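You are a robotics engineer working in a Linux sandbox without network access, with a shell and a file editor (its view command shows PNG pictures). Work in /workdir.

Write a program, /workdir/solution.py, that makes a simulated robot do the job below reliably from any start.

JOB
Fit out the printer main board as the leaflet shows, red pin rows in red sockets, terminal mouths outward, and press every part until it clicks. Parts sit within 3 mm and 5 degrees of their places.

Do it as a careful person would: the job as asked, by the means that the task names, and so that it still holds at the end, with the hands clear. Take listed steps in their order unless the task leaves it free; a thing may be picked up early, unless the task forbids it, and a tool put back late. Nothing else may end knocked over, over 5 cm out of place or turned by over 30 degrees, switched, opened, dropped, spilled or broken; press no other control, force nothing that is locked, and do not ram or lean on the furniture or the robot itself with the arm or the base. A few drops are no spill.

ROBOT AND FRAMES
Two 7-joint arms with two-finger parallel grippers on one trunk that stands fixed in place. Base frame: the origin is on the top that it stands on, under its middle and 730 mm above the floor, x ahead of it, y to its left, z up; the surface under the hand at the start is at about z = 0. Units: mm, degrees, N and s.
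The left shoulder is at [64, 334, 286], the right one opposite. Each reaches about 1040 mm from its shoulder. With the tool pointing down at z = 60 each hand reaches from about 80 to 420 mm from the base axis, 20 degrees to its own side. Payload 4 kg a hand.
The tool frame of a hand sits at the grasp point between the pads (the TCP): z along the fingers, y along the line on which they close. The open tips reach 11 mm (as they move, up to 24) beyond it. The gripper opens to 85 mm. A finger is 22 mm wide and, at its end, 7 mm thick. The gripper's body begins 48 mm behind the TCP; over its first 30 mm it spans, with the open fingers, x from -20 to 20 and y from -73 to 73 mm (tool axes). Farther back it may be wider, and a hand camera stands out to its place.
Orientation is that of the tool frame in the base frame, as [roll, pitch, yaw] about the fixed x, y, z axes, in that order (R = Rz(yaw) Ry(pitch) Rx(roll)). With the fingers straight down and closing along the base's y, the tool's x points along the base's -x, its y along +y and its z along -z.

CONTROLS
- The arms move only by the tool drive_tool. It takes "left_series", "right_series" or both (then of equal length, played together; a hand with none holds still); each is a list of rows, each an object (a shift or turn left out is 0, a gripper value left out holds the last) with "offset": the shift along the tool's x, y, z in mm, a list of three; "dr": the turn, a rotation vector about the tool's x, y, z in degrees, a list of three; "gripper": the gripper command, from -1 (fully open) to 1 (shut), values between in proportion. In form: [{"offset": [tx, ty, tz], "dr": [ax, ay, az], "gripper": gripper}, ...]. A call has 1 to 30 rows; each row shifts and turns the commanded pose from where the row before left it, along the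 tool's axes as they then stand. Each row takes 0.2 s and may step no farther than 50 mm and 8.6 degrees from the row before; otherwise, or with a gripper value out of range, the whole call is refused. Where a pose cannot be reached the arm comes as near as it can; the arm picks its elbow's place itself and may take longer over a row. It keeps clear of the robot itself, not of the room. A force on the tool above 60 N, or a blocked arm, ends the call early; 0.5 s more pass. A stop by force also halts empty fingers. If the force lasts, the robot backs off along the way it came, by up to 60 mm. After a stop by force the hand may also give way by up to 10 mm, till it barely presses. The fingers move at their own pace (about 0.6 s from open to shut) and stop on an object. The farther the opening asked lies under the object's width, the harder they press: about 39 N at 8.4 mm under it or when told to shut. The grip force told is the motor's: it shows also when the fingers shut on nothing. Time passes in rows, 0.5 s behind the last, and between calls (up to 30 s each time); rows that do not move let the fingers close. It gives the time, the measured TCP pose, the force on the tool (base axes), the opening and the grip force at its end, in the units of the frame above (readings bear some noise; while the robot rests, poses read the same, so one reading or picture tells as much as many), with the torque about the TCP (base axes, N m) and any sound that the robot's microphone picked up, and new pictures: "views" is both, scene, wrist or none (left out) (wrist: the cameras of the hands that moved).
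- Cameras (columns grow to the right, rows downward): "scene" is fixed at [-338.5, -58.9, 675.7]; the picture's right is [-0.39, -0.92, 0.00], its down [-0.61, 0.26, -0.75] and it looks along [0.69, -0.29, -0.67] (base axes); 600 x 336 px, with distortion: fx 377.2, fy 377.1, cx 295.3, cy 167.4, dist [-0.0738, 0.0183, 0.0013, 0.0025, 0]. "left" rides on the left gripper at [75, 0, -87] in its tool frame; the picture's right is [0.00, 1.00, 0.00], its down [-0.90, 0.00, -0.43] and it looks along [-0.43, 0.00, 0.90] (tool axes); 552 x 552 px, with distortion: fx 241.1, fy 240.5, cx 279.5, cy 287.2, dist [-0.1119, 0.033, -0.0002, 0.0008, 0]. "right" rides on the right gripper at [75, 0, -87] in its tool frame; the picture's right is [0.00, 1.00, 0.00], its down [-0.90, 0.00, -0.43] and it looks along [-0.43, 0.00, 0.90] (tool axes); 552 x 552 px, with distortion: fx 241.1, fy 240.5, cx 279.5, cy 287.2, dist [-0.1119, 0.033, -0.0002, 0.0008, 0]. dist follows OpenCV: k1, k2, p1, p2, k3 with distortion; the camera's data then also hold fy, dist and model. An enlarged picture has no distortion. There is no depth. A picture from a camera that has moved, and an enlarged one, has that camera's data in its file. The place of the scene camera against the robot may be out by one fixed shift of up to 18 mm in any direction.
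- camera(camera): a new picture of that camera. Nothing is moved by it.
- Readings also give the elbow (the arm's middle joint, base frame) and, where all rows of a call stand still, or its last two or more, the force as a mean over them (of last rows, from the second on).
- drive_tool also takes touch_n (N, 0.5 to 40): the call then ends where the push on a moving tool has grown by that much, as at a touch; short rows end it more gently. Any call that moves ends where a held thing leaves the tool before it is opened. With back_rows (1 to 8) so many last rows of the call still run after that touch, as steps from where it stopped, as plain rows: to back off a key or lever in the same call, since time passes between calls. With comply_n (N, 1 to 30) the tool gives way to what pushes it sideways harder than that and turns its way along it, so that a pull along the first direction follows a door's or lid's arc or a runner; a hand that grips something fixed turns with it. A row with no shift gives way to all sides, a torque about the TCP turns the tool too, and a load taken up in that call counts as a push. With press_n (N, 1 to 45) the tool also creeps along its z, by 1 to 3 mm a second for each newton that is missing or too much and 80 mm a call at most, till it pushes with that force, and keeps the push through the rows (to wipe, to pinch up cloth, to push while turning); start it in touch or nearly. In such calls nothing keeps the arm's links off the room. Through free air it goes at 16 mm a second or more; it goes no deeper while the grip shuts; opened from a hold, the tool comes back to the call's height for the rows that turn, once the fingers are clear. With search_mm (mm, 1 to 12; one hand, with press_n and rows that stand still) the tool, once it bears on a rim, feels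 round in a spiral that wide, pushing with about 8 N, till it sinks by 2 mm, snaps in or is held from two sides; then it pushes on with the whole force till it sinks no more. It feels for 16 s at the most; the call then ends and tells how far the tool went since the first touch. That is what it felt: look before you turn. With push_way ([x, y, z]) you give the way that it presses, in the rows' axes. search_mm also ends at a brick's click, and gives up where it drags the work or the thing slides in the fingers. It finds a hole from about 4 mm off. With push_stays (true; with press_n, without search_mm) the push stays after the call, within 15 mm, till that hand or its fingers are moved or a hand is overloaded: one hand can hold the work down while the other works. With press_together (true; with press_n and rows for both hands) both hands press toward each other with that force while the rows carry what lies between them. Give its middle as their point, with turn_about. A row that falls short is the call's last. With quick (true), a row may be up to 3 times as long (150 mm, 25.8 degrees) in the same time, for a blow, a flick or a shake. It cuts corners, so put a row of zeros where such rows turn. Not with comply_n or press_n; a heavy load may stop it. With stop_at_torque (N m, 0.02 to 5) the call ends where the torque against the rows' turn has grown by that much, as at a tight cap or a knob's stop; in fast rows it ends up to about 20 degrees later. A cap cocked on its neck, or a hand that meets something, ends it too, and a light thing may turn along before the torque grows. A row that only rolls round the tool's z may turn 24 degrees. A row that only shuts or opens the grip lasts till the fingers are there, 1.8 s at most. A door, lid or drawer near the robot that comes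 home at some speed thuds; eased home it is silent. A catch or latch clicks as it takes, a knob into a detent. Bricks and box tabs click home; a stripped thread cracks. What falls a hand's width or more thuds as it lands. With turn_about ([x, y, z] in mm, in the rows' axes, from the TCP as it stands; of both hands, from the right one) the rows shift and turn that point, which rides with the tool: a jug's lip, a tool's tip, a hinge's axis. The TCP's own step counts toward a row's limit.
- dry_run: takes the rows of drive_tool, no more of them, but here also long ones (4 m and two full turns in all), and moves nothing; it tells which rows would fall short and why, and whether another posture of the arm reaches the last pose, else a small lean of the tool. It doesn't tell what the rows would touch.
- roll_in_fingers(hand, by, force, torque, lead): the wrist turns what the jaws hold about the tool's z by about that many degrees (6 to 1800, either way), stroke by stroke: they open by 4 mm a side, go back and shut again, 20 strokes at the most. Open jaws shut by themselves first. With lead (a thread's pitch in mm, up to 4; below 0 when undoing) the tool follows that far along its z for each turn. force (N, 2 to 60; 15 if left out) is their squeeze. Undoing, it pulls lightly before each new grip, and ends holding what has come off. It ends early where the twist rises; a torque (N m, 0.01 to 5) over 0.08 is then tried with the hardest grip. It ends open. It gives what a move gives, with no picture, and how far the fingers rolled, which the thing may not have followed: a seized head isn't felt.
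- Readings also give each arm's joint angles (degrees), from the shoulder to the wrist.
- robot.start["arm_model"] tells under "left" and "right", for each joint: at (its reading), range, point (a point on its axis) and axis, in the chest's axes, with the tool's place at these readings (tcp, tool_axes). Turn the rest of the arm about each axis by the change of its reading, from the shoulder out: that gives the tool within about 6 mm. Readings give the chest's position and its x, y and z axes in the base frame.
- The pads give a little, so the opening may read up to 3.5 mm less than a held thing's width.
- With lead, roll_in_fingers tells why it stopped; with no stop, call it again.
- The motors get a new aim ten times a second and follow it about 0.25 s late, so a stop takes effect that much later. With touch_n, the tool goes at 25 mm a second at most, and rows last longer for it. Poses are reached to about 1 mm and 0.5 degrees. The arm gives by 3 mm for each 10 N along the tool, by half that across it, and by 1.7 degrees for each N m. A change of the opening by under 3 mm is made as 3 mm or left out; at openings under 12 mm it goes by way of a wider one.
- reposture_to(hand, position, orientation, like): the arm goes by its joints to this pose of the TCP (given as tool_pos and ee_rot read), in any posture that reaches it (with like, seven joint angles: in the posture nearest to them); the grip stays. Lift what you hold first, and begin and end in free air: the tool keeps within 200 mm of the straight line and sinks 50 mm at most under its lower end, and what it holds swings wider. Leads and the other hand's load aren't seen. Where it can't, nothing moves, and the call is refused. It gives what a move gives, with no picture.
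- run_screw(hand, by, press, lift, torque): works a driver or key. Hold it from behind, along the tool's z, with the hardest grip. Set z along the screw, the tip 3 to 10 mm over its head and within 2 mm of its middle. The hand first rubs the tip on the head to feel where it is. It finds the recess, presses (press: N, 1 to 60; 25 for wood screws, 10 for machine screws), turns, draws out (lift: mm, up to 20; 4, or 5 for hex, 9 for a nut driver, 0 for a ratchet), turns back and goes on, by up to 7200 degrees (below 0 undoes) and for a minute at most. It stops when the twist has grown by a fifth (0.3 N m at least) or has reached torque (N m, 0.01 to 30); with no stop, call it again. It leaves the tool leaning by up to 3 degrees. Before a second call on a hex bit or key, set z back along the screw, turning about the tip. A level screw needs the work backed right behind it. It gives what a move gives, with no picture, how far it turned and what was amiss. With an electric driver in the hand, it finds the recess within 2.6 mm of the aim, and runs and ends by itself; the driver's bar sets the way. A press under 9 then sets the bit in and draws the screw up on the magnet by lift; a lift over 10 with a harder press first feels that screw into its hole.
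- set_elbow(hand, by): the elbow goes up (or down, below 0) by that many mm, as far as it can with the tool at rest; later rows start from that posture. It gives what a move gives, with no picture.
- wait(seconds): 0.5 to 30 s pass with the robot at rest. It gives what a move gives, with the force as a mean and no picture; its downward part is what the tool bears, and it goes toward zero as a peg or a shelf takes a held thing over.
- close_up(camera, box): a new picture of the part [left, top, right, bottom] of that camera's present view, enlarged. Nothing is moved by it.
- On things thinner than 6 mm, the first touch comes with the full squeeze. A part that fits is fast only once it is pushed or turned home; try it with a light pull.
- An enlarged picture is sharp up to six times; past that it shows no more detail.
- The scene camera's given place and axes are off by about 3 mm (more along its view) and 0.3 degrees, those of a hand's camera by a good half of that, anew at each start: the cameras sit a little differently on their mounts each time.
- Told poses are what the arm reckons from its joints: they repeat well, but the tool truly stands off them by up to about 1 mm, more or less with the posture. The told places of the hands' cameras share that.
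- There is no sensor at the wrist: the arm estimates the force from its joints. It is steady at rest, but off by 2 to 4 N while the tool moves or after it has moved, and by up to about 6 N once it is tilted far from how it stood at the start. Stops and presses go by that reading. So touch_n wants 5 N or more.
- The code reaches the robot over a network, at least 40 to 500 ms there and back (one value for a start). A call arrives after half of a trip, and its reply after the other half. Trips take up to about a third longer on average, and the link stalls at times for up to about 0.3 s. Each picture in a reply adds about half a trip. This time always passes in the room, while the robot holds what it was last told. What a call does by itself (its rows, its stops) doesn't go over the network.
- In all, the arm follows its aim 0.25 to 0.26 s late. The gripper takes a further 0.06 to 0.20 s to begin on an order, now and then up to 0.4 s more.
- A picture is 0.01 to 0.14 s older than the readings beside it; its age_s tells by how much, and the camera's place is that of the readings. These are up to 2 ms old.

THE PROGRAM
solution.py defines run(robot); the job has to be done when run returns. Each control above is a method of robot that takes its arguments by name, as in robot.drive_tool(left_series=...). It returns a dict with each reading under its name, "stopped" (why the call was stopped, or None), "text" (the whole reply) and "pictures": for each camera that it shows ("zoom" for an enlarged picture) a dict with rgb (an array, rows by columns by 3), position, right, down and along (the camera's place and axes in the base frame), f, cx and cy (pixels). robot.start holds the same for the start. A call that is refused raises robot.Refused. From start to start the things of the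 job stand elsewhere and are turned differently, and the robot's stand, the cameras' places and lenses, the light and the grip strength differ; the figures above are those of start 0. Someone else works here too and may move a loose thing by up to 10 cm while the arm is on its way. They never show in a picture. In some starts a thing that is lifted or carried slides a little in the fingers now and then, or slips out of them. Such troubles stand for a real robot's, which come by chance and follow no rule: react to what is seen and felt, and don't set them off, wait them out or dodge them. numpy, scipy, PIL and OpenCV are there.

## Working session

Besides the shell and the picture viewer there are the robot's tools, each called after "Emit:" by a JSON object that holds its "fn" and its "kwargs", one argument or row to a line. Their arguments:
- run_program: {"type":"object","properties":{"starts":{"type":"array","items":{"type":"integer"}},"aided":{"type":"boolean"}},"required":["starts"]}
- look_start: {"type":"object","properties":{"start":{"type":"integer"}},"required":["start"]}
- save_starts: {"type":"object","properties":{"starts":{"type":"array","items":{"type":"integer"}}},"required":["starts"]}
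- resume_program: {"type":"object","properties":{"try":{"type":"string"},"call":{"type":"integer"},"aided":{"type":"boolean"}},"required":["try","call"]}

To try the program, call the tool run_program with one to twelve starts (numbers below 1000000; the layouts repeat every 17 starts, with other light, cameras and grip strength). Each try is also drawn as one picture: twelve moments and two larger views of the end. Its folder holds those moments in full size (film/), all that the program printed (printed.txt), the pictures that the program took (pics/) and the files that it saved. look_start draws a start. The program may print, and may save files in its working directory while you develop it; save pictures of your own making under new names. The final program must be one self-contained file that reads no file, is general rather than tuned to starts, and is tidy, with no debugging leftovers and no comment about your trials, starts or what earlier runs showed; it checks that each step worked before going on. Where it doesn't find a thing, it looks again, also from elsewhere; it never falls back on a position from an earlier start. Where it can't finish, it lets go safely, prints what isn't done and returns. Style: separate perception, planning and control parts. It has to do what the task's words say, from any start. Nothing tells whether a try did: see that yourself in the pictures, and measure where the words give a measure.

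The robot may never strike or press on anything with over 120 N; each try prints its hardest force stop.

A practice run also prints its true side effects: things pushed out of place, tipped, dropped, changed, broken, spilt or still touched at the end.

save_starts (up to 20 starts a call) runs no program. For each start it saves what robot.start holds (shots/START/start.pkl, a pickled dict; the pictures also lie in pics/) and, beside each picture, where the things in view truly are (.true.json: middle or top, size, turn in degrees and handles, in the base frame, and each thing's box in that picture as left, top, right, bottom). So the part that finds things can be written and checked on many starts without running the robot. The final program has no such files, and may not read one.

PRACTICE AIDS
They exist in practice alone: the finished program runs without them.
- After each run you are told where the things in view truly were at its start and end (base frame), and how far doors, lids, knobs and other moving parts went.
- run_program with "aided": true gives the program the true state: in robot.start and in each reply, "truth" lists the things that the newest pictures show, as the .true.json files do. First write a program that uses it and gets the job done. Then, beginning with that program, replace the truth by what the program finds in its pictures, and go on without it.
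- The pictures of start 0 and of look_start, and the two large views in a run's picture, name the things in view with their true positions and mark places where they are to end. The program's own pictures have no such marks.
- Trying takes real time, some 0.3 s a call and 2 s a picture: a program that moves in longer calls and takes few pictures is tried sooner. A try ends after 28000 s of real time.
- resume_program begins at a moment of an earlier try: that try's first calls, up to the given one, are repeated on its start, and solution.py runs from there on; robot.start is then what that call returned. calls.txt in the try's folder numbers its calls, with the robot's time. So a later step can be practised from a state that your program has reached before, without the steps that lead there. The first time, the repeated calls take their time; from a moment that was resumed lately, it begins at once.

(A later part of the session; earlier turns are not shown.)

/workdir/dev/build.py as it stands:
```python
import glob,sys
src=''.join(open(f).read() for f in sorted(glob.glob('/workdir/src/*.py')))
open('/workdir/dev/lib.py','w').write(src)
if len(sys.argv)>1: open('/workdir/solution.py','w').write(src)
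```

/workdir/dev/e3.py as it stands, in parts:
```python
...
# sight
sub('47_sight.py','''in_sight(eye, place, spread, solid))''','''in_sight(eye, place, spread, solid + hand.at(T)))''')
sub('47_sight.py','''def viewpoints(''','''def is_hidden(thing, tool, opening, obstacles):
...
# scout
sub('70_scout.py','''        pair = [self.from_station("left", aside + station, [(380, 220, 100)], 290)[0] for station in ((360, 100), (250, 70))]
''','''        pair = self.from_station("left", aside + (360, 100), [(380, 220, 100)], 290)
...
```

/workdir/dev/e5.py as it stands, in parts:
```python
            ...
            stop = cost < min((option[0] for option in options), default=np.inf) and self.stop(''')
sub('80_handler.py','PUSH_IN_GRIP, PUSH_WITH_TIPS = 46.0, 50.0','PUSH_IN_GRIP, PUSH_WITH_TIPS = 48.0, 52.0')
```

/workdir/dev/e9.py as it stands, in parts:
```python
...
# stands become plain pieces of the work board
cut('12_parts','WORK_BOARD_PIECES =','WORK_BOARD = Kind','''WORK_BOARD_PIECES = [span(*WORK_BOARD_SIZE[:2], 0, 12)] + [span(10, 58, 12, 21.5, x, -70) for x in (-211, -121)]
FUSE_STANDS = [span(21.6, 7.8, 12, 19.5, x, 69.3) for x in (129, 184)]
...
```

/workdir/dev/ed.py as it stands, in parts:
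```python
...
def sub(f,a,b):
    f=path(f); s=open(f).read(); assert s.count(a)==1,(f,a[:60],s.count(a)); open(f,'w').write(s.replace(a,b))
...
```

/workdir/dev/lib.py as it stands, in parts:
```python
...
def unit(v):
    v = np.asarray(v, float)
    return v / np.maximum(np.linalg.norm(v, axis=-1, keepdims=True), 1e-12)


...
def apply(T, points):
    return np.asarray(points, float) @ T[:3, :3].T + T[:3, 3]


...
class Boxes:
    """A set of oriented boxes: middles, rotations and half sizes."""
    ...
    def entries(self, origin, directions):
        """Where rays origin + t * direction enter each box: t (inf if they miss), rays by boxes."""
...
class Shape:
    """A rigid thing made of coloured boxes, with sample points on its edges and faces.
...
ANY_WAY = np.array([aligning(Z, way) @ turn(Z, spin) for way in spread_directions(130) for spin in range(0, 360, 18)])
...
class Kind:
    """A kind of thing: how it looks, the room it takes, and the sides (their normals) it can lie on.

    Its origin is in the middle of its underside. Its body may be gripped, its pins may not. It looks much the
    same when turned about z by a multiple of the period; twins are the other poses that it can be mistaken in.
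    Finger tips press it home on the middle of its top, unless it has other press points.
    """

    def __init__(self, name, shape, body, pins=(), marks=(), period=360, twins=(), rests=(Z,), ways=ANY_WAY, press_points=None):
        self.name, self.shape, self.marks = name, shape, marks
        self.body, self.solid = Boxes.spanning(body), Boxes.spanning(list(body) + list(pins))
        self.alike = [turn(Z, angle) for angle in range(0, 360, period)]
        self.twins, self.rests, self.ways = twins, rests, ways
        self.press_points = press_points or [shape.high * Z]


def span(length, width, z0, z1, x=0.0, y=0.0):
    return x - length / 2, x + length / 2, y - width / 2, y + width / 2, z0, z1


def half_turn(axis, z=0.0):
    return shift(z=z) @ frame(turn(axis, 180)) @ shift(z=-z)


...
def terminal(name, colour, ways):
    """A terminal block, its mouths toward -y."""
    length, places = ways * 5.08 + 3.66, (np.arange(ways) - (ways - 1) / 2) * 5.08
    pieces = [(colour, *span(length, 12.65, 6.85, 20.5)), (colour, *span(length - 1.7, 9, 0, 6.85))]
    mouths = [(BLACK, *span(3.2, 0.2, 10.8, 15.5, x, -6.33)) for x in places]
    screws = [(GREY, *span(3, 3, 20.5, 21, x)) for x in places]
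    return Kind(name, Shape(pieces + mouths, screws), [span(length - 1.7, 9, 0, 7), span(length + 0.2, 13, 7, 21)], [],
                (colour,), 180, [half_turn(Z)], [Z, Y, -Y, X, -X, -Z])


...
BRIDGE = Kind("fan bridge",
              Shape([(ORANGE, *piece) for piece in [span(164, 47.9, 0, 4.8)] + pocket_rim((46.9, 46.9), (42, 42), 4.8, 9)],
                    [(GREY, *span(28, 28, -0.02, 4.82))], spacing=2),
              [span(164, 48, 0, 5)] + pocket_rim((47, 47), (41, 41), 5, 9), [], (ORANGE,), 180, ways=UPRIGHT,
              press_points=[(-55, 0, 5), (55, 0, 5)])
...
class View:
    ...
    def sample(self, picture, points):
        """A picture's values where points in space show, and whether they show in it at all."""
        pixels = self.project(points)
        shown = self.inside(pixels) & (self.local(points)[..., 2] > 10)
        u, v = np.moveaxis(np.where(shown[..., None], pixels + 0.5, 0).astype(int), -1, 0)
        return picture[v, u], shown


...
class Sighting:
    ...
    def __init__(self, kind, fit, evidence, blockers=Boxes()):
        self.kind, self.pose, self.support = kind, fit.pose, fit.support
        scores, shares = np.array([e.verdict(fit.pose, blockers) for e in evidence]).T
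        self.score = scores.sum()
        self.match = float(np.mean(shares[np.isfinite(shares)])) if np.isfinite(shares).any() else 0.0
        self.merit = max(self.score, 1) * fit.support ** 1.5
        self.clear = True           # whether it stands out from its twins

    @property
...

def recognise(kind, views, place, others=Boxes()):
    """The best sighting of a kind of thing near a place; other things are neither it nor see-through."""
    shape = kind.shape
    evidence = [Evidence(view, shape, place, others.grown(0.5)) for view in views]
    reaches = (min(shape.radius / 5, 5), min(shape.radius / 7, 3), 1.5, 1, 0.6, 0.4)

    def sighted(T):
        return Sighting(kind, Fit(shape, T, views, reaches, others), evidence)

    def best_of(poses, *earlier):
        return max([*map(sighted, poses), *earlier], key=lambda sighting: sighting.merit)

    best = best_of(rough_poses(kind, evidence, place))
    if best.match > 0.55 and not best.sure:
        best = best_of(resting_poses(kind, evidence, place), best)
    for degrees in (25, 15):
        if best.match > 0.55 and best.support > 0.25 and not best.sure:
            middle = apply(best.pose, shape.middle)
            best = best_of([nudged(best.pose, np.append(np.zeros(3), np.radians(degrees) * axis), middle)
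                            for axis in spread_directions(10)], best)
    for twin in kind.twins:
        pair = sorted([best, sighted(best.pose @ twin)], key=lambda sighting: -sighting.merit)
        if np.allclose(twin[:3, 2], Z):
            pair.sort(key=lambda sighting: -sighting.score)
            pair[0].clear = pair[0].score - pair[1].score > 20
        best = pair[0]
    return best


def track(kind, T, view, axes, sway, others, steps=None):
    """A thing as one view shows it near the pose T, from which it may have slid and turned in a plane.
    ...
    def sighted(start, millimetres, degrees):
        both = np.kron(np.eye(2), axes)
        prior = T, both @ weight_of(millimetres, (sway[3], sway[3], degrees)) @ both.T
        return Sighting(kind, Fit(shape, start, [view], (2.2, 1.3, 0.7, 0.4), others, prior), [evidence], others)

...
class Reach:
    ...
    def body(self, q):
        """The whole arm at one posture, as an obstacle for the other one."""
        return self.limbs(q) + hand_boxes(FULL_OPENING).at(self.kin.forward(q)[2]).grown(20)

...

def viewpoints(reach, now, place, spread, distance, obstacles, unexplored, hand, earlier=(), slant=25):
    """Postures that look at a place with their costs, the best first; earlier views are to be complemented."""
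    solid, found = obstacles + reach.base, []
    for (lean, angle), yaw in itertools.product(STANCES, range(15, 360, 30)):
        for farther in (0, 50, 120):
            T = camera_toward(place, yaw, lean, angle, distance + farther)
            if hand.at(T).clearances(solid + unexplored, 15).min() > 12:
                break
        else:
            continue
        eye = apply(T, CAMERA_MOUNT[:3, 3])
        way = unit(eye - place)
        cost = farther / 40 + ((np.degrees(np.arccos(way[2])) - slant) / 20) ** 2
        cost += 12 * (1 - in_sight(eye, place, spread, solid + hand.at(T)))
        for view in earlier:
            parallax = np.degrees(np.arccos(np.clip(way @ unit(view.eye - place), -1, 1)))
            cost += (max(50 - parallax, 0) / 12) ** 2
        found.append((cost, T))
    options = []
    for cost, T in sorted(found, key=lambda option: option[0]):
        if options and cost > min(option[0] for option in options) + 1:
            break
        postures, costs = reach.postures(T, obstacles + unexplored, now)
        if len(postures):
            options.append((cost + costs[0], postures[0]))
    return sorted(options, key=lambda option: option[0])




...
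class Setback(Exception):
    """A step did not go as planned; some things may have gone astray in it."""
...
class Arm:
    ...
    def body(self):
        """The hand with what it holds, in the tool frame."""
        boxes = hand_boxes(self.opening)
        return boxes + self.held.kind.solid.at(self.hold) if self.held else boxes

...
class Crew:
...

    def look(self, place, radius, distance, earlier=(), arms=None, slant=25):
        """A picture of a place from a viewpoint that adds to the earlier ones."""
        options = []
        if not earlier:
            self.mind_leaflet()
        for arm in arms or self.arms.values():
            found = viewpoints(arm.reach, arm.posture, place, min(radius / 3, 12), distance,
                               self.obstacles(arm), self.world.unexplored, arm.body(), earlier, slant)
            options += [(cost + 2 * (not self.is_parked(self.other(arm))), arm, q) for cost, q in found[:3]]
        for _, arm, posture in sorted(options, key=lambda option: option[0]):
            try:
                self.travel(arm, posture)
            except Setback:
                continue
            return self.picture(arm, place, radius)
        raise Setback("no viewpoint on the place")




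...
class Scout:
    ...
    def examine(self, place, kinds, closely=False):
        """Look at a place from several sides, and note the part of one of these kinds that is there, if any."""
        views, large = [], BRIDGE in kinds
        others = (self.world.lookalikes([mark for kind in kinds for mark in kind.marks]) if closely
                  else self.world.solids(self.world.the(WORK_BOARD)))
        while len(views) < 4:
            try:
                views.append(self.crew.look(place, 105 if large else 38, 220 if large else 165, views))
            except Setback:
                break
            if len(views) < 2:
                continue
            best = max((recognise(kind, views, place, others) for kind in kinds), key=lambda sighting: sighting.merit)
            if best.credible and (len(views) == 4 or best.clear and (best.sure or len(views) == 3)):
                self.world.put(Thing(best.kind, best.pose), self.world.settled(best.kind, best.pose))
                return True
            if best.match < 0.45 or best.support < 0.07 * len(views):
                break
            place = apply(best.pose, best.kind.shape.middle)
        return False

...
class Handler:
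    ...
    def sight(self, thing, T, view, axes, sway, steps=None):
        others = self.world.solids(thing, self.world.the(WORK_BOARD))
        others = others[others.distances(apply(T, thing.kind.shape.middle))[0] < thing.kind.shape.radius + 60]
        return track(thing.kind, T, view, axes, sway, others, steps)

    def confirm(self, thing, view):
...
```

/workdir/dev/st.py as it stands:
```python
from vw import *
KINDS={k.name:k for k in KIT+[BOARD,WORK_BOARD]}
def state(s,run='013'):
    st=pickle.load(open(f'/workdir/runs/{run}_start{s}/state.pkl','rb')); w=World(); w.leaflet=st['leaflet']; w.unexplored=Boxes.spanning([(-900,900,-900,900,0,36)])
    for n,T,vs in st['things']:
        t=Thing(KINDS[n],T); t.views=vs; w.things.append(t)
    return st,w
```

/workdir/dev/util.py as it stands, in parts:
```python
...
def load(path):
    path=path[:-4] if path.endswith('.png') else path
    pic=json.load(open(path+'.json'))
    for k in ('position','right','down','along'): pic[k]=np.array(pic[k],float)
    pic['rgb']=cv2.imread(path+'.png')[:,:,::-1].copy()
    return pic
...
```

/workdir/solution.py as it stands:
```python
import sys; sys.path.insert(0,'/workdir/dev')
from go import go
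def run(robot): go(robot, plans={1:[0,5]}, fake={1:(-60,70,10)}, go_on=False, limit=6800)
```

```bash
cd /workdir && export OMP_NUM_THREADS=1 && cp -r src dev/src_bak9 && cat dev/ed.py && cat > dev/e10.py <<'E'
from ed import *
sub('12_parts','''    Finger tips press it home on the middle of its top, unless it has other press points.
    """

    def __init__(self, name, shape, body, pins=(), marks=(), period=360, twins=(), rests=(Z,), ways=ANY_WAY, press_points=None):''',
'''    Finger tips press it home on the middle of its top, unless it has other press points. If it has mouths, its front
    holds some points in them and as many beside them.
    """

    def __init__(self, name, shape, body, pins=(), marks=(), period=360, twins=(), rests=(Z,), ways=ANY_WAY, press_points=None,
                 front=None):''')
sub('12_parts','''self.twins, self.rests, self.ways = twins, rests, ways''','''self.twins, self.rests, self.ways, self.front = twins, rests, ways, front''')
sub('12_parts','''    return Kind(name, Shape(pieces + mouths, screws), [span(length - 1.7, 9, 0, 7), span(length + 0.2, 13, 7, 21)], [],
                (colour,), 180, [half_turn(Z)], [Z, Y, -Y, X, -X, -Z])''',
'''    front = np.array([[(x + aside, -6.33, z) for x in places for aside in np.linspace(-1, 1, 4) for z in heights]
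                      for heights in (np.linspace(11.6, 14.7, 5), (8.2, 9, 17.4, 18.2, 19))])
    return Kind(name, Shape(pieces + mouths, screws), [span(length - 1.7, 9, 0, 7), span(length + 0.2, 13, 7, 21)],
                marks=(colour,), period=180, rests=[Z, Y, -Y, X, -X, -Z], front=front)''')
sub('27_find','''        self.clear = True           # whether it stands out from its twins
''','''        self.clear = True           # whether its front has been told from its back
''')
sub('27_find','''def recognise(kind, views, place, others=Boxes()):''','''def votes_for_front(kind, T, views, blockers):
    """By how many votes some views have a thing's mouths on the side that its pose gives, and not on the opposite one."""
    votes = 0
    for view, (side, pose) in itertools.product(views, ((1, T), (-1, T @ half_turn(Z))) if kind.front is not None else ()):
        points = apply(pose, kind.front)
        sight = (points - view.eye).reshape(-1, 3)
        rgb, shown = view.sample(view.smooth, points)
        ranges = (view.fingers + blockers).entries(view.eye, unit(sight)).min(axis=1)
        shown &= (ranges > np.linalg.norm(sight, axis=1) - 0.8).reshape(2, -1)
        facing = pose[:3, 1] @ unit(sight.mean(axis=0))
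        if facing > 0.12 and shown.mean(axis=1).min() > 0.3:
            within, beside = (np.median(chroma[some]) for chroma, some in zip(np.ptp(rgb, axis=2), shown))
            if beside > 0.13:
                votes += side * (2 if within < 0.45 * beside else -1 if within > 0.75 * beside and facing > 0.35 else 0)
    return votes


def recognise(kind, views, place, others=Boxes()):''')
sub('27_find','''    for twin in kind.twins:
        pair = sorted([best, sighted(best.pose @ twin)], key=lambda sighting: -sighting.merit)
        if np.allclose(twin[:3, 2], Z):
            pair.sort(key=lambda sighting: -sighting.score)
            pair[0].clear = pair[0].score - pair[1].score > 20
        best = pair[0]
    return best
''','''    best = best_of([best.pose @ twin for twin in kind.twins], best)
    if kind.front is not None:
        votes = votes_for_front(kind, best.pose, views, others)
        best = sighted(best.pose @ half_turn(Z)) if votes < 0 else best
        best.clear = votes != 0
    return best
''')
sub('47_sight','''earlier=(), slant=25):
    """Postures that look at a place with their costs, the best first; earlier views are to be complemented."""''',
'''earlier=(), slant=25, normal=None):
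    """Postures that look at a place with their costs, the best first.

    Earlier views are to be complemented, and one of two opposite faces is to show if their normal is given.
    """''')
sub('47_sight','''        for view in earlier:
''','''        if normal is not None:
            cost += (max(0.65 - abs(way @ normal), 0) / 0.06) ** 2
        for view in earlier:
''')
sub('65_crew','''arms=None, slant=25):''','''arms=None, slant=25, normal=None):''')
sub('65_crew','''arm.body(), earlier, slant)''','''arm.body(), earlier, slant, normal)''')
sub('70_scout','''        views, large = [], BRIDGE in kinds
''','''        views, large, normal = [], BRIDGE in kinds, None
''')
sub('70_scout','''220 if large else 165, views))''','''220 if large else 165, views, normal=normal))''')
sub('70_scout','''            place = apply(best.pose, best.kind.shape.middle)
''','''            place, normal = apply(best.pose, best.kind.shape.middle), None if best.clear else best.pose[:3, 1]
''')
sub('80_handler','''        return track(thing.kind, T, view, axes, sway, others, steps)
''','''        seen = track(thing.kind, T, view, axes, sway, others, steps)
        if seen.as_expected and votes_for_front(thing.kind, seen.pose, [view], others) < 0:
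            raise Setback(f"the {thing.kind.name} faces the other way", thing)
        return seen
''')
E
cd dev && python3 e10.py && cd .. && python3 dev/build.py && cd dev && cat > t63.py <<'E'
from kp import *
import collections
c=collections.Counter()
for run,s,x in pickle.load(open('term.pkl','rb')):
    kind=KINDS[x[2]]
    v=votes_for_front(kind,x[-3],[x[4]] if x[1]=='track' else x[4],x[7] if x[1]=='track' else x[5])
    c[x[1],int(np.sign(v))]+=1
    if v<0: print(run,s,x[0],x[1],x[2],v)
print(c)
E
python3 t63.py
```

```text
def path(f): return '/workdir/src/'+f+('' if f.endswith('.py') else '.py')
def sub(f,a,b):
    f=path(f); s=open(f).read(); assert s.count(a)==1,(f,a[:60],s.count(a)); open(f,'w').write(s.replace(a,b))
def cut(f,a,b,new):
    """replace from a (incl) up to b (excl; None = end)"""
    f=path(f); s=open(f).read(); assert s.count(a)==1,(f,a[:60],s.count(a)); i=s.index(a); j=len(s) if b is None else s.index(b,i+1)
    open(f,'w').write(s[:i]+new+s[j:])
023 33 1180 rec orange terminal -2
023 33 1203 track orange terminal -1
023 33 1212 track orange terminal -1
023 33 1227 track orange terminal -1
023 33 1238 rec orange terminal -1
023 33 1241 rec orange terminal -2
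023 33 1243 rec orange terminal -3
023 33 1354 rec orange terminal -4
024 47 750 rec green terminal -4
024 50 605 rec orange terminal -2
024 50 629 track orange terminal -1
024 50 638 track orange terminal -1
024 50 652 track orange terminal -1
024 50 662 track orange terminal -1
024 50 665 track orange terminal -1
024 50 683 track orange terminal -1
024 50 701 track orange terminal -1
Counter({('track', 1): 182, ('track', 0): 154, ('rec', 1): 67, ('track', -1): 10, ('rec', -1): 7, ('rec', 0): 2})
```

```bash
cd /workdir && cat src/45_motion.py src/50_grips.py
```

```text
# ======================================================================
# Planning: collision-free postures and paths
# ======================================================================

TWISTS = np.radians(np.arange(-160, 161, 10.0))
TRAVEL_MARGIN = 8.0
# ways to try: their height, into how many pieces they are cut, and how many detours may be tried
LOW_WAYS = (0, 1, 0), (90, 4, 0), (120, 4, 0), (120, 8, 40), (180, 6, 60)
ALL_WAYS = LOW_WAYS + ((340, 4, 100), (500, 2, 150))


def joint_travel(qa, qb):
    """A cost for going from one posture to another."""
    change = np.abs(qa - qb)
    return change.max(axis=-1) / 3 + change[..., :6].sum(axis=-1) / 5


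class Reach:
    """Which postures of one arm are free, and paths between them."""

    def __init__(self, kinematics):
        self.kin = kinematics
        x, y, z = kinematics.shoulder
        self.base = Boxes.column(x, y, 53, 0, z + 50) + Boxes.column(x, y, 66, z - 110, z + 20)
        self.random = np.random.default_rng(0)

    def links(self, q):
        """Balls along the upper arm and the forearm, their radii, and the tool poses."""
        elbow, wrist, T = self.kin.forward(q)
        up, fore = np.array([0.2, 0.4, 0.6, 0.8, 1.0]), np.array([0.25, 0.5, 0.75, 1.0])
        shoulder = self.kin.shoulder
        balls = np.concatenate([shoulder + up[:, None] * (elbow - shoulder)[:, None],
                                elbow[:, None] + fore[:, None] * (wrist - elbow)[:, None]], axis=1)
        return balls, np.array([62, 58, 58, 62, 72, 60, 52, 50, 60.0]), T

    def limbs(self, q):
        """Boxes around the arm without its hand, at one posture."""
        (elbow,), (wrist,), _ = self.kin.forward(q)
        return sum((Boxes.column(0, 0, radius, 20 - radius, np.linalg.norm(b - a) + 70).at(frame(aligning(Z, b - a), a))
                    for a, b, radius in ((self.kin.shoulder, elbow, 52), (elbow, wrist, 75))), self.base)

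    def body(self, q):
        """The whole arm at one posture, as an obstacle for the other one."""
        return self.limbs(q) + hand_boxes(FULL_OPENING).at(self.kin.forward(q)[2]).grown(20)

    def slack(self, q, obstacles):
        """How much more room than they need the links have from the obstacles, and the hand from its own arm."""
        balls, radii, T = self.links(q)
        room = obstacles.distances(balls).min(axis=1).reshape(len(q), -1) - radii
        own = self.base.distances(balls[:, 6:]).min(axis=1).reshape(len(q), -1) - radii[6:]
        hand = HAND_BALLS[:, :3] @ T[:, :3, :3].transpose(0, 2, 1) + T[:, None, :3, 3]
        fold = (np.linalg.norm(hand[:, :, None] - balls[:, None, :4], axis=3)
                - HAND_BALLS[:, 3, None] - radii[:4]).min(axis=(1, 2))
        return np.minimum(np.minimum(room.min(axis=1), own.min(axis=1)) - TRAVEL_MARGIN, fold - 5)

    def strain(self, q):
        """How awkward postures are: near a stop or a stretched wrist, or with the elbow swung out."""
        elbow, wrist, _ = self.kin.forward(q)
        line = unit(wrist - self.kin.shoulder)
        out = elbow - self.kin.shoulder
        out = unit(out - line * np.sum(out * line, axis=1, keepdims=True))
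        up = unit(Z - line * line[:, 2:])
        swing = np.degrees(np.arccos(np.clip(np.sum(out * up, axis=1), -1, 1)))
        d = np.degrees(np.abs(q))
        return ((swing / 35) ** 2 + (np.maximum(25 - self.kin.margin(q), 0) / 14) ** 2
                + (np.maximum(25 - d[:, 5], 0) / 9) ** 2 + (np.maximum(30 - d[:, 3], 0) / 10) ** 2
                + (np.maximum(d[:, 2] - 90, 0) / 70) ** 2)

    def solutions(self, T, twists):
        """For each of a stack of tool poses, some postures and their strains, which are endless if they are of no use."""
        q = self.kin.backward(T, twists)
        usable = (self.kin.margin(q) > 4) & (np.abs(q[..., 5]) > np.radians(10)) & (q[..., 3] > np.radians(16))
        strains = np.full(usable.shape, np.inf)
        strains[usable] = self.strain(q[usable])
        return q, np.where(strains < 7, strains, np.inf)

    def least_strains(self, T):
        """Roughly, the least strain with which each of a stack of tool poses is reached."""
        return self.solutions(T, TWISTS[4:-4:3])[1].min(axis=1)

    def postures(self, T, obstacles, near=None):
        """Free postures for a tool pose and their costs, the best first."""
        q, cost = self.solutions(T, TWISTS)
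        q, cost = q[np.isfinite(cost)], cost[np.isfinite(cost)]
        if len(q):
            free = self.slack(q, obstacles) > 0
            q, cost = q[free], cost[free]
        if near is not None:
            cost = cost + joint_travel(q, near)
        order = np.argsort(cost)
        return q[order], cost[order]

    def follow(self, q, T):
        """The posture that a short straight move from q to the pose T ends in, or None."""
        found = self.kin.backward(T, q[2] + np.radians([0, -4, 4, -8, 8]))[0]
        found = found[(self.kin.margin(found) > 3) & (found[:, 3] > np.radians(10))]
        if not len(found):
            return None
        best = found[np.argmin(np.abs(found - q).sum(axis=1))]
        return best if np.abs(best - q).max() < np.radians(45) else None

    def swing_clear(self, qa, qb, obstacles, hand, ceiling):
        """Whether the arm may go from one posture to another straight by its joints, its tool under a ceiling."""
        count = int(np.degrees(np.abs(qb - qa).max()) / 2) + 2
        q = qa + np.linspace(0, 1, count)[1:, None] * (qb - qa)
        T = self.kin.forward(np.vstack([qa, q]))[2]
        p = T[:, :3, 3]
        chord = unit(p[-1] - p[0])
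        along = np.clip((p - p[0]) @ chord, 0, np.linalg.norm(p[-1] - p[0]))
        if (np.linalg.norm(p - p[0] - along[:, None] * chord, axis=1).max() > 120 or p[:, 2].max() > ceiling
                or p[:, 2].min() < min(p[0, 2], p[-1, 2]) - 25 or T[:, 2, 2].max() > 0.1):
            return False
        solid = obstacles + self.base
        first = hand.at(T[0]).clearances(solid, TRAVEL_MARGIN + 1).min()
        needed = np.minimum(TRAVEL_MARGIN, first - 0.5 + np.linalg.norm(p[1:] - p[0], axis=1) * 0.1)
        least_slack = min(0, self.slack(qa[None], obstacles)[0] - 0.5)
        for some in (slice(None, None, 4), slice(None)):
            room = hand.at(T[1:][some]).clearances(solid, TRAVEL_MARGIN + 1).reshape(-1, len(hand)).min(axis=1)
            if (room < needed[some]).any() or self.slack(q[some], obstacles).min() < least_slack:
                return False
        return True

    def carried(self, q, place):
        """The posture q with its tool brought to a place by the shoulder and the elbow alone."""
        steps = np.eye(7)[[0, 1, 3]] * 0.01
        for _ in range(6):
            p = self.kin.forward(np.vstack([q, q + steps]))[2][:, :3, 3]
            q = q + np.clip(np.linalg.lstsq((p[1:] - p[0]).T, place - p[0], rcond=0.02)[0], -30, 30) @ steps
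            q = np.clip(q, self.kin.limits[:, 0] + 0.08, self.kin.limits[:, 1] - 0.08)
        return q

    def via(self, qa, qb, share, height, obstacles, stray=0.0):
        """A free posture a share of the way from qa to qb, with the tool at a height on the straight line, or None.

        It may stray from that at random.
        """
        q = qa + share * (qb - qa) + self.random.normal(0, 0.5 * stray, 7)
        Ta, Tb, T = self.kin.forward(np.array([qa, qb, q]))[2]
        line = Ta + share * (Tb - Ta)
        place = (*(line[:2, 3] + self.random.normal(0, 120 * stray, 2)), max(line[2, 3], height))
        axis = line[:3, 2] - self.random.uniform(0, 2 * stray) * Z
        found = np.vstack([self.carried(q, place), self.postures(frame(aligning(T[:3, 2], axis) @ T[:3, :3], place), obstacles)[0]])
        slack = self.slack(found, obstacles)
        costs = joint_travel(found, q) + np.maximum(15 - slack, 0) / 25 + 0.25 * (np.arange(len(found)) == 0)
        costs[(slack < 0) | (np.abs(found[:, 5]) < np.radians(7))] = np.inf
        return found[costs.argmin()] if np.isfinite(costs.min()) else None

    def path(self, qa, qb, obstacles, hand, ways=ALL_WAYS):
        """Postures to pass on the way from qa to qb, as low as may be; None if there is no way."""
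        def clear(a, b):
            return self.swing_clear(a, b, obstacles, hand, top + 50)

        ends = self.kin.forward(np.array([qa, qb]))[2][:, 2, 3]
        for height, pieces, tries in ways:
            top = max(height, *ends)
            vias = [self.via(qa, qb, share, height, obstacles) for share in np.linspace(0, 1, pieces + 1) if height]
            way = [qa, *(q for q in vias if q is not None), qb]
            if not all(map(clear, way, way[1:])):
                strays = (self.via(qa, qb, self.random.uniform(), self.random.uniform(max(height - 200, 90), top + 20),
                                   obstacles, self.random.uniform(0.1, 1)) for _ in range(tries))
                way = tries and way_through(qa, qb, itertools.chain(vias, strays), clear)
            if way:
                return shortened(way, clear)
        return None


def way_through(qa, qb, postures, clear):
    """Grow a tree of clear moves from each end toward one posture after another, until the two meet."""
    trees = [[[qa]], [[qb]]]
    for goal in (q for q in postures if q is not None):
        arrived = []
        for tree, free in zip(trees, (clear, lambda a, b: clear(b, a))):
            nearest = sorted(tree, key=lambda branch: np.linalg.norm(branch[-1] - goal))[:3]
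            branch = next((branch for branch in nearest if free(branch[-1], goal)), None)
            if branch:
                tree.append(branch + [goal])
                arrived.append(tree[-1])
        if len(arrived) == 2:
            return arrived[0] + arrived[1][-2::-1]
    return None


def shortened(way, clear):
    """A way without its first posture, and without those that can be passed by."""
    kept, i = [], 0
    while i < len(way) - 1:
        i = next((j for j in range(len(way) - 1, i + 1, -1) if clear(way[i], way[j])), i + 1)
        kept.append(way[i])
    return kept


# ======================================================================
# Planning: grips
# ======================================================================

SIDE_GAP = 3.0          # between each pad and the part, on the way in and out
TIPS = (0, 6, 12)       # degrees by which a part may be left to drop onto its side


class Grip:
    """A part's pose in the tool frame, with the opening in the grip and on the way in."""

    def __init__(self, hold, width, opening, square):
        self.hold, self.tool, self.width, self.opening = hold, inverse(hold), width, opening
        self.square = square        # whether the pads lie flat on two of the part's sides

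    def hand(self, picking):
        """The room that the hand takes as it closes on the part, or as it lets go of it."""
        return hand_boxes(self.width, self.opening if picking else self.width + 2 * SIDE_GAP)

    def squeezed(self, hold, middle):
        """The pose in the tool frame that a part takes as the pads close on it: square with them, and midway between."""
        R = aligning(hold[:3, :3] @ self.hold[1, :3], Y) @ hold[:3, :3]
        return frame(R, np.where(Y, apply(self.hold, middle), apply(hold, middle)) - R @ middle)


class Grips:
    """Many ways in which the pads can take a kind of part.

    Each has a cost that grows as the pads hold less surely, the tool's slant from the part's axis, and a family of
    grips that differ from it only by a shift.
    """

    def __init__(self, kind, rows, square):
        rows = [(frame(turn(Z, roll)) @ holds, *rest) for holds, *rest in rows for roll in (0, 180)]
        self.holds, self.widths, self.openings, self.costs, self.slants = map(np.concatenate, zip(*rows))
        self.families = np.repeat(np.arange(len(rows)), [len(row[0]) for row in rows])
        self.kind, self.square, self.tools, self.every = kind, square, np.linalg.inv(self.holds), np.arange(len(self.holds))

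    def __getitem__(self, i):
        return Grip(self.holds[i], self.widths[i], self.openings[i], self.square)

    def by_width(self, which):
        """Masks that split some grips into groups of one width, each with one of its grips."""
        sizes = self.widths[which] + 1j * self.openings[which]
        return [(sizes == size, self[which[i]]) for size, i in zip(*np.unique(sizes, return_index=True))]

    def heights(self, which, ups):
        """For some grips and upward ways in the part's frame, how far above the part's origin each box of the hand is."""
        result = np.zeros((len(which), len(hand_boxes(0))))
        for some, grip in self.by_width(which):
            holds, boxes = self.holds[which[some]], grip.hand(False)
            up = (holds[:, :3, :3] @ np.broadcast_to(ups, (len(which), 3))[some, :, None])[..., 0]
            result[some] = up @ boxes.middle.T - np.abs(up) @ boxes.half.T - np.sum(up * holds[:, :3, 3], axis=1)[:, None]
        return result

    def on_sides(self):
        """For each side that the part may lie on in the open: each grip's cost of taking it, and of setting it down.

        It may be set down a little tipped, which spares the hand some lean; its upward way then comes third.
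        """
        corners, ahead, result = self.kind.solid.corners(), self.tools[:, :3, 2], []
        for rest in self.kind.rests:
            away = unit(ahead - np.outer(ahead @ rest, rest))
            ups, costs = np.array([unit(rest - np.tan(np.radians(tip)) * away) for tip in TIPS]), []
            for tip, up in zip(TIPS, ups):
                room = self.heights(self.every, up) - (up @ corners.T).min(axis=1)[:, None]
                room[:, :2] -= 1
                costs.append(crowding_cost(np.minimum(room, 6)) + lean_cost(-np.sum(ahead * up, axis=1)) + (tip / 10) ** 2)
            result.append((costs[0], np.min(costs, axis=0), ups[np.argmin(costs, axis=0), self.every]))
        return result

    def crowding(self, which, pose, obstacles, picking, way=Z):
        """For some grips on the part at a pose, a cost for the hand's nearness to things on its way in or out."""
        costs = np.zeros(len(which))
        near = obstacles[obstacles.distances(pose[:3, 3])[0] < 330]
        for group, grip in self.by_width(which):
            boxes = grip.hand(picking)
            for height in (0, 12, 30):
                some = np.nonzero(group & np.isfinite(costs))[0]
                room = boxes.at(moved(pose, height * way) @ self.tools[which[some]]).clearances(near, 6)
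                costs[some] = np.maximum(costs[some], crowding_cost(room.reshape(len(some), len(boxes))))
        return costs

    def best_of_families(self, which, costs, count):
        """The places in a selection of grips of the few cheapest ones in each family, the cheapest first."""
        order = np.lexsort((costs, self.families[which]))
        families = self.families[which[order]]
        order = order[(np.arange(len(order)) - np.searchsorted(families, families) < count) & np.isfinite(costs[order])]
        return order[np.argsort(costs[order])]


def lean_cost(uprightness):
    """A cost for the tool's lean, from its cosine."""
    return (np.degrees(np.arccos(np.clip(uprightness, -1, 1))) / 58) ** 6


def crowding_cost(room):
    """From the room that each box of a hand has (pads first), a cost, which is endless if they would touch."""
    pads, rest = room[:, :2].min(axis=1), room[:, 2:].min(axis=1)
    return np.where((pads > 0.3) & (rest > 1.5), 0.8 / np.maximum(pads + 0.5, 0.1) + 2.5 / np.maximum(rest, 0.1), np.inf)


def from_side(kind, closing, angle):
    """The grips that close along one of the part's axes and come from one direction."""
    across, corners, cell = np.cross(closing, Z), kind.solid.corners(), max(0.5, kind.shape.radius / 80)
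    a, z = np.meshgrid(*(np.arange((corners @ way).min() + cell / 2, (corners @ way).max(), cell) for way in (across, Z)))
    cells = a.reshape(-1, 1) * across + z.reshape(-1, 1) * Z
    thickness, firm = (np.max((boxes.distances(cells) == 0) * 2 * (boxes.half @ closing), axis=1)
                       for boxes in (kind.solid, kind.body))
    ahead = turn(closing, angle) @ -Z
    side = np.cross(closing, ahead)
    s, t = cells @ side, cells @ ahead
    first, last = t[thickness > 0].min(), t[thickness > 0].max()
    middles, tips = np.arange(-26, 27, 2.0), np.arange(first + 2, min(last + 2, first + 26), 1.0)

    def under_pad(weights, margin):
        return (weights * (np.abs(s - middles[:, None]) < PAD_HALF_WIDTH + margin)) @ (t[:, None] < tips + margin)

    width, patch, deep, lever = np.zeros((4, len(middles), len(tips)))
    for level in np.unique(thickness[thickness > 0]):
        met, face = under_pad(1.0 * (thickness == level), 1.7) > 0, 1.0 * (firm > level - 0.5)
        count = under_pad(face, -1)
        width[met], patch[met], deep[met] = level, count[met] * cell ** 2, under_pad(face, -3)[met] * cell ** 2
        lever[met] = (under_pad(face * (cells @ across), -1) / np.maximum(count, 1))[met]
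    i, j = np.nonzero((patch > 5) & (width < FULL_OPENING - 10))
    holds = np.tile(frame(np.stack([side, closing, ahead])), (len(i), 1, 1))
    holds[:, 0, 3], holds[:, 2, 3] = -middles[i], tip_reach(width[i, j]) - tips[j]
    centring = (middles[i] - kind.shape.middle @ side) / PAD_HALF_WIDTH
    costs = 45 / (patch + deep)[i, j] + (lever[i, j] / 5) ** 2 + 0.5 * centring ** 2
    return holds, width[i, j], np.full(len(i), thickness.max() + 2 * SIDE_GAP), costs, np.full(len(i), abs(angle))


@functools.cache
def grips_of(kind):
    """The grips that lie flat on two sides of a kind of part."""
    return Grips(kind, [from_side(kind, closing, angle) for closing in (X, Y) for angle in np.arange(-172.5, 181, 7.5)], True)


def rough_grips(part):
    """Grips from all around on a part as it lies, also over its edges, which do to get it out of a corner."""
    kind, up, rows = part.kind, part.pose[2, :3], []
    level = kind.shape.boxes.at(part.pose).corners()[:, 2].min()
    points, flat = kind.shape.skin[0], min(np.eye(3), key=lambda axis: abs(axis @ up))
    start = np.degrees(np.arctan2(*(part.pose[:3, :3] @ flat)[1::-1]))
    for yaw, tilt, lean in itertools.product(range(0, 180, 15), (0, -12, 12, -24, 24), range(-60, 61, 12)):
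        R = turn(Z, start + yaw) @ turn(X, 180 + tilt) @ turn(Y, lean)
        p = (apply(part.pose, points) - part.middle) @ R
        spread = np.abs(p[:, 1]).max() + SIDE_GAP + PAD_THICKNESS
        deepest = (part.middle[2] - level - 1 - spread * abs(R[2, 1]) - PAD_HALF_WIDTH * abs(R[2, 0])) / -R[2, 2]
        found = []
        for aside, less, gap in itertools.product((0, -6, 6), (0, 4), (SIDE_GAP, SIDE_GAP / 2)):
            tip = min(deepest + aside * R[2, 0] / -R[2, 2], p[:, 2].max(), p[:, 2].min() + 24) - less
            under = p[(np.abs(p[:, 0] - aside) < PAD_HALF_WIDTH - 1) & (p[:, 2] < tip - 0.7)]
            if len(under) < len(p) / 3:
                continue
            low, high = under[:, 1].min(), under[:, 1].max()
            ends = under[under[:, 1] > high - 0.8], under[under[:, 1] < low + 0.8]
            if min((end @ R[2]).max() for end in ends) + part.middle[2] < level + 2.8:
                continue        # a pad would ride up over so low an edge
            skew, middle = np.degrees(np.arccos(unit(ends[0].mean(axis=0) - ends[1].mean(axis=0))[1])), (low + high) / 2
            width = 2 * np.ceil(np.abs(p[:, 1] - middle).max())
            tool = frame(R, part.middle + R @ (aside, middle, tip - tip_reach(width)))
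            cost = (skew / 18) ** 2 + len(p) / len(under) + (tilt / 15) ** 2 + 3 / gap + (min(yaw % 90, -yaw % 90) / 25) ** 2
            if skew < 35 and width + 2 * gap < FULL_OPENING:
                found.append((inverse(tool) @ part.pose, width, width + 2 * gap, cost, 90))
        if found:
            rows.append([np.array(column) for column in zip(*found)])
    return Grips(kind, rows, False) if rows else None


@functools.cache
def seat_grips(seat, pose_index):
    """The grips whose pads stay clear of the bare carrier when a part is in a seat, and their costs."""
    grips, pose = grips_of(seat.kind), seat.poses[pose_index]
    which = np.nonzero(grips.slants <= seat.slant)[0]
    solid = seat.carrier.solid.grown(0.8) + Boxes.spanning([(-200, 200, -200, 200, -20, 0)])
    room = np.full((len(which), 3), 6.0)
    for some, grip in grips.by_width(which):
        room[some, :2] = grip.hand(False)[:2].at(pose @ grips.tools[which[some]]).clearances(solid, 6).reshape(-1, 2)
    costs = crowding_cost(room) + (grips.slants[which] / 16) ** 2 + 0.5 * (grips.slants[which] > 0)
    return which[np.isfinite(costs)], costs[np.isfinite(costs)]
```

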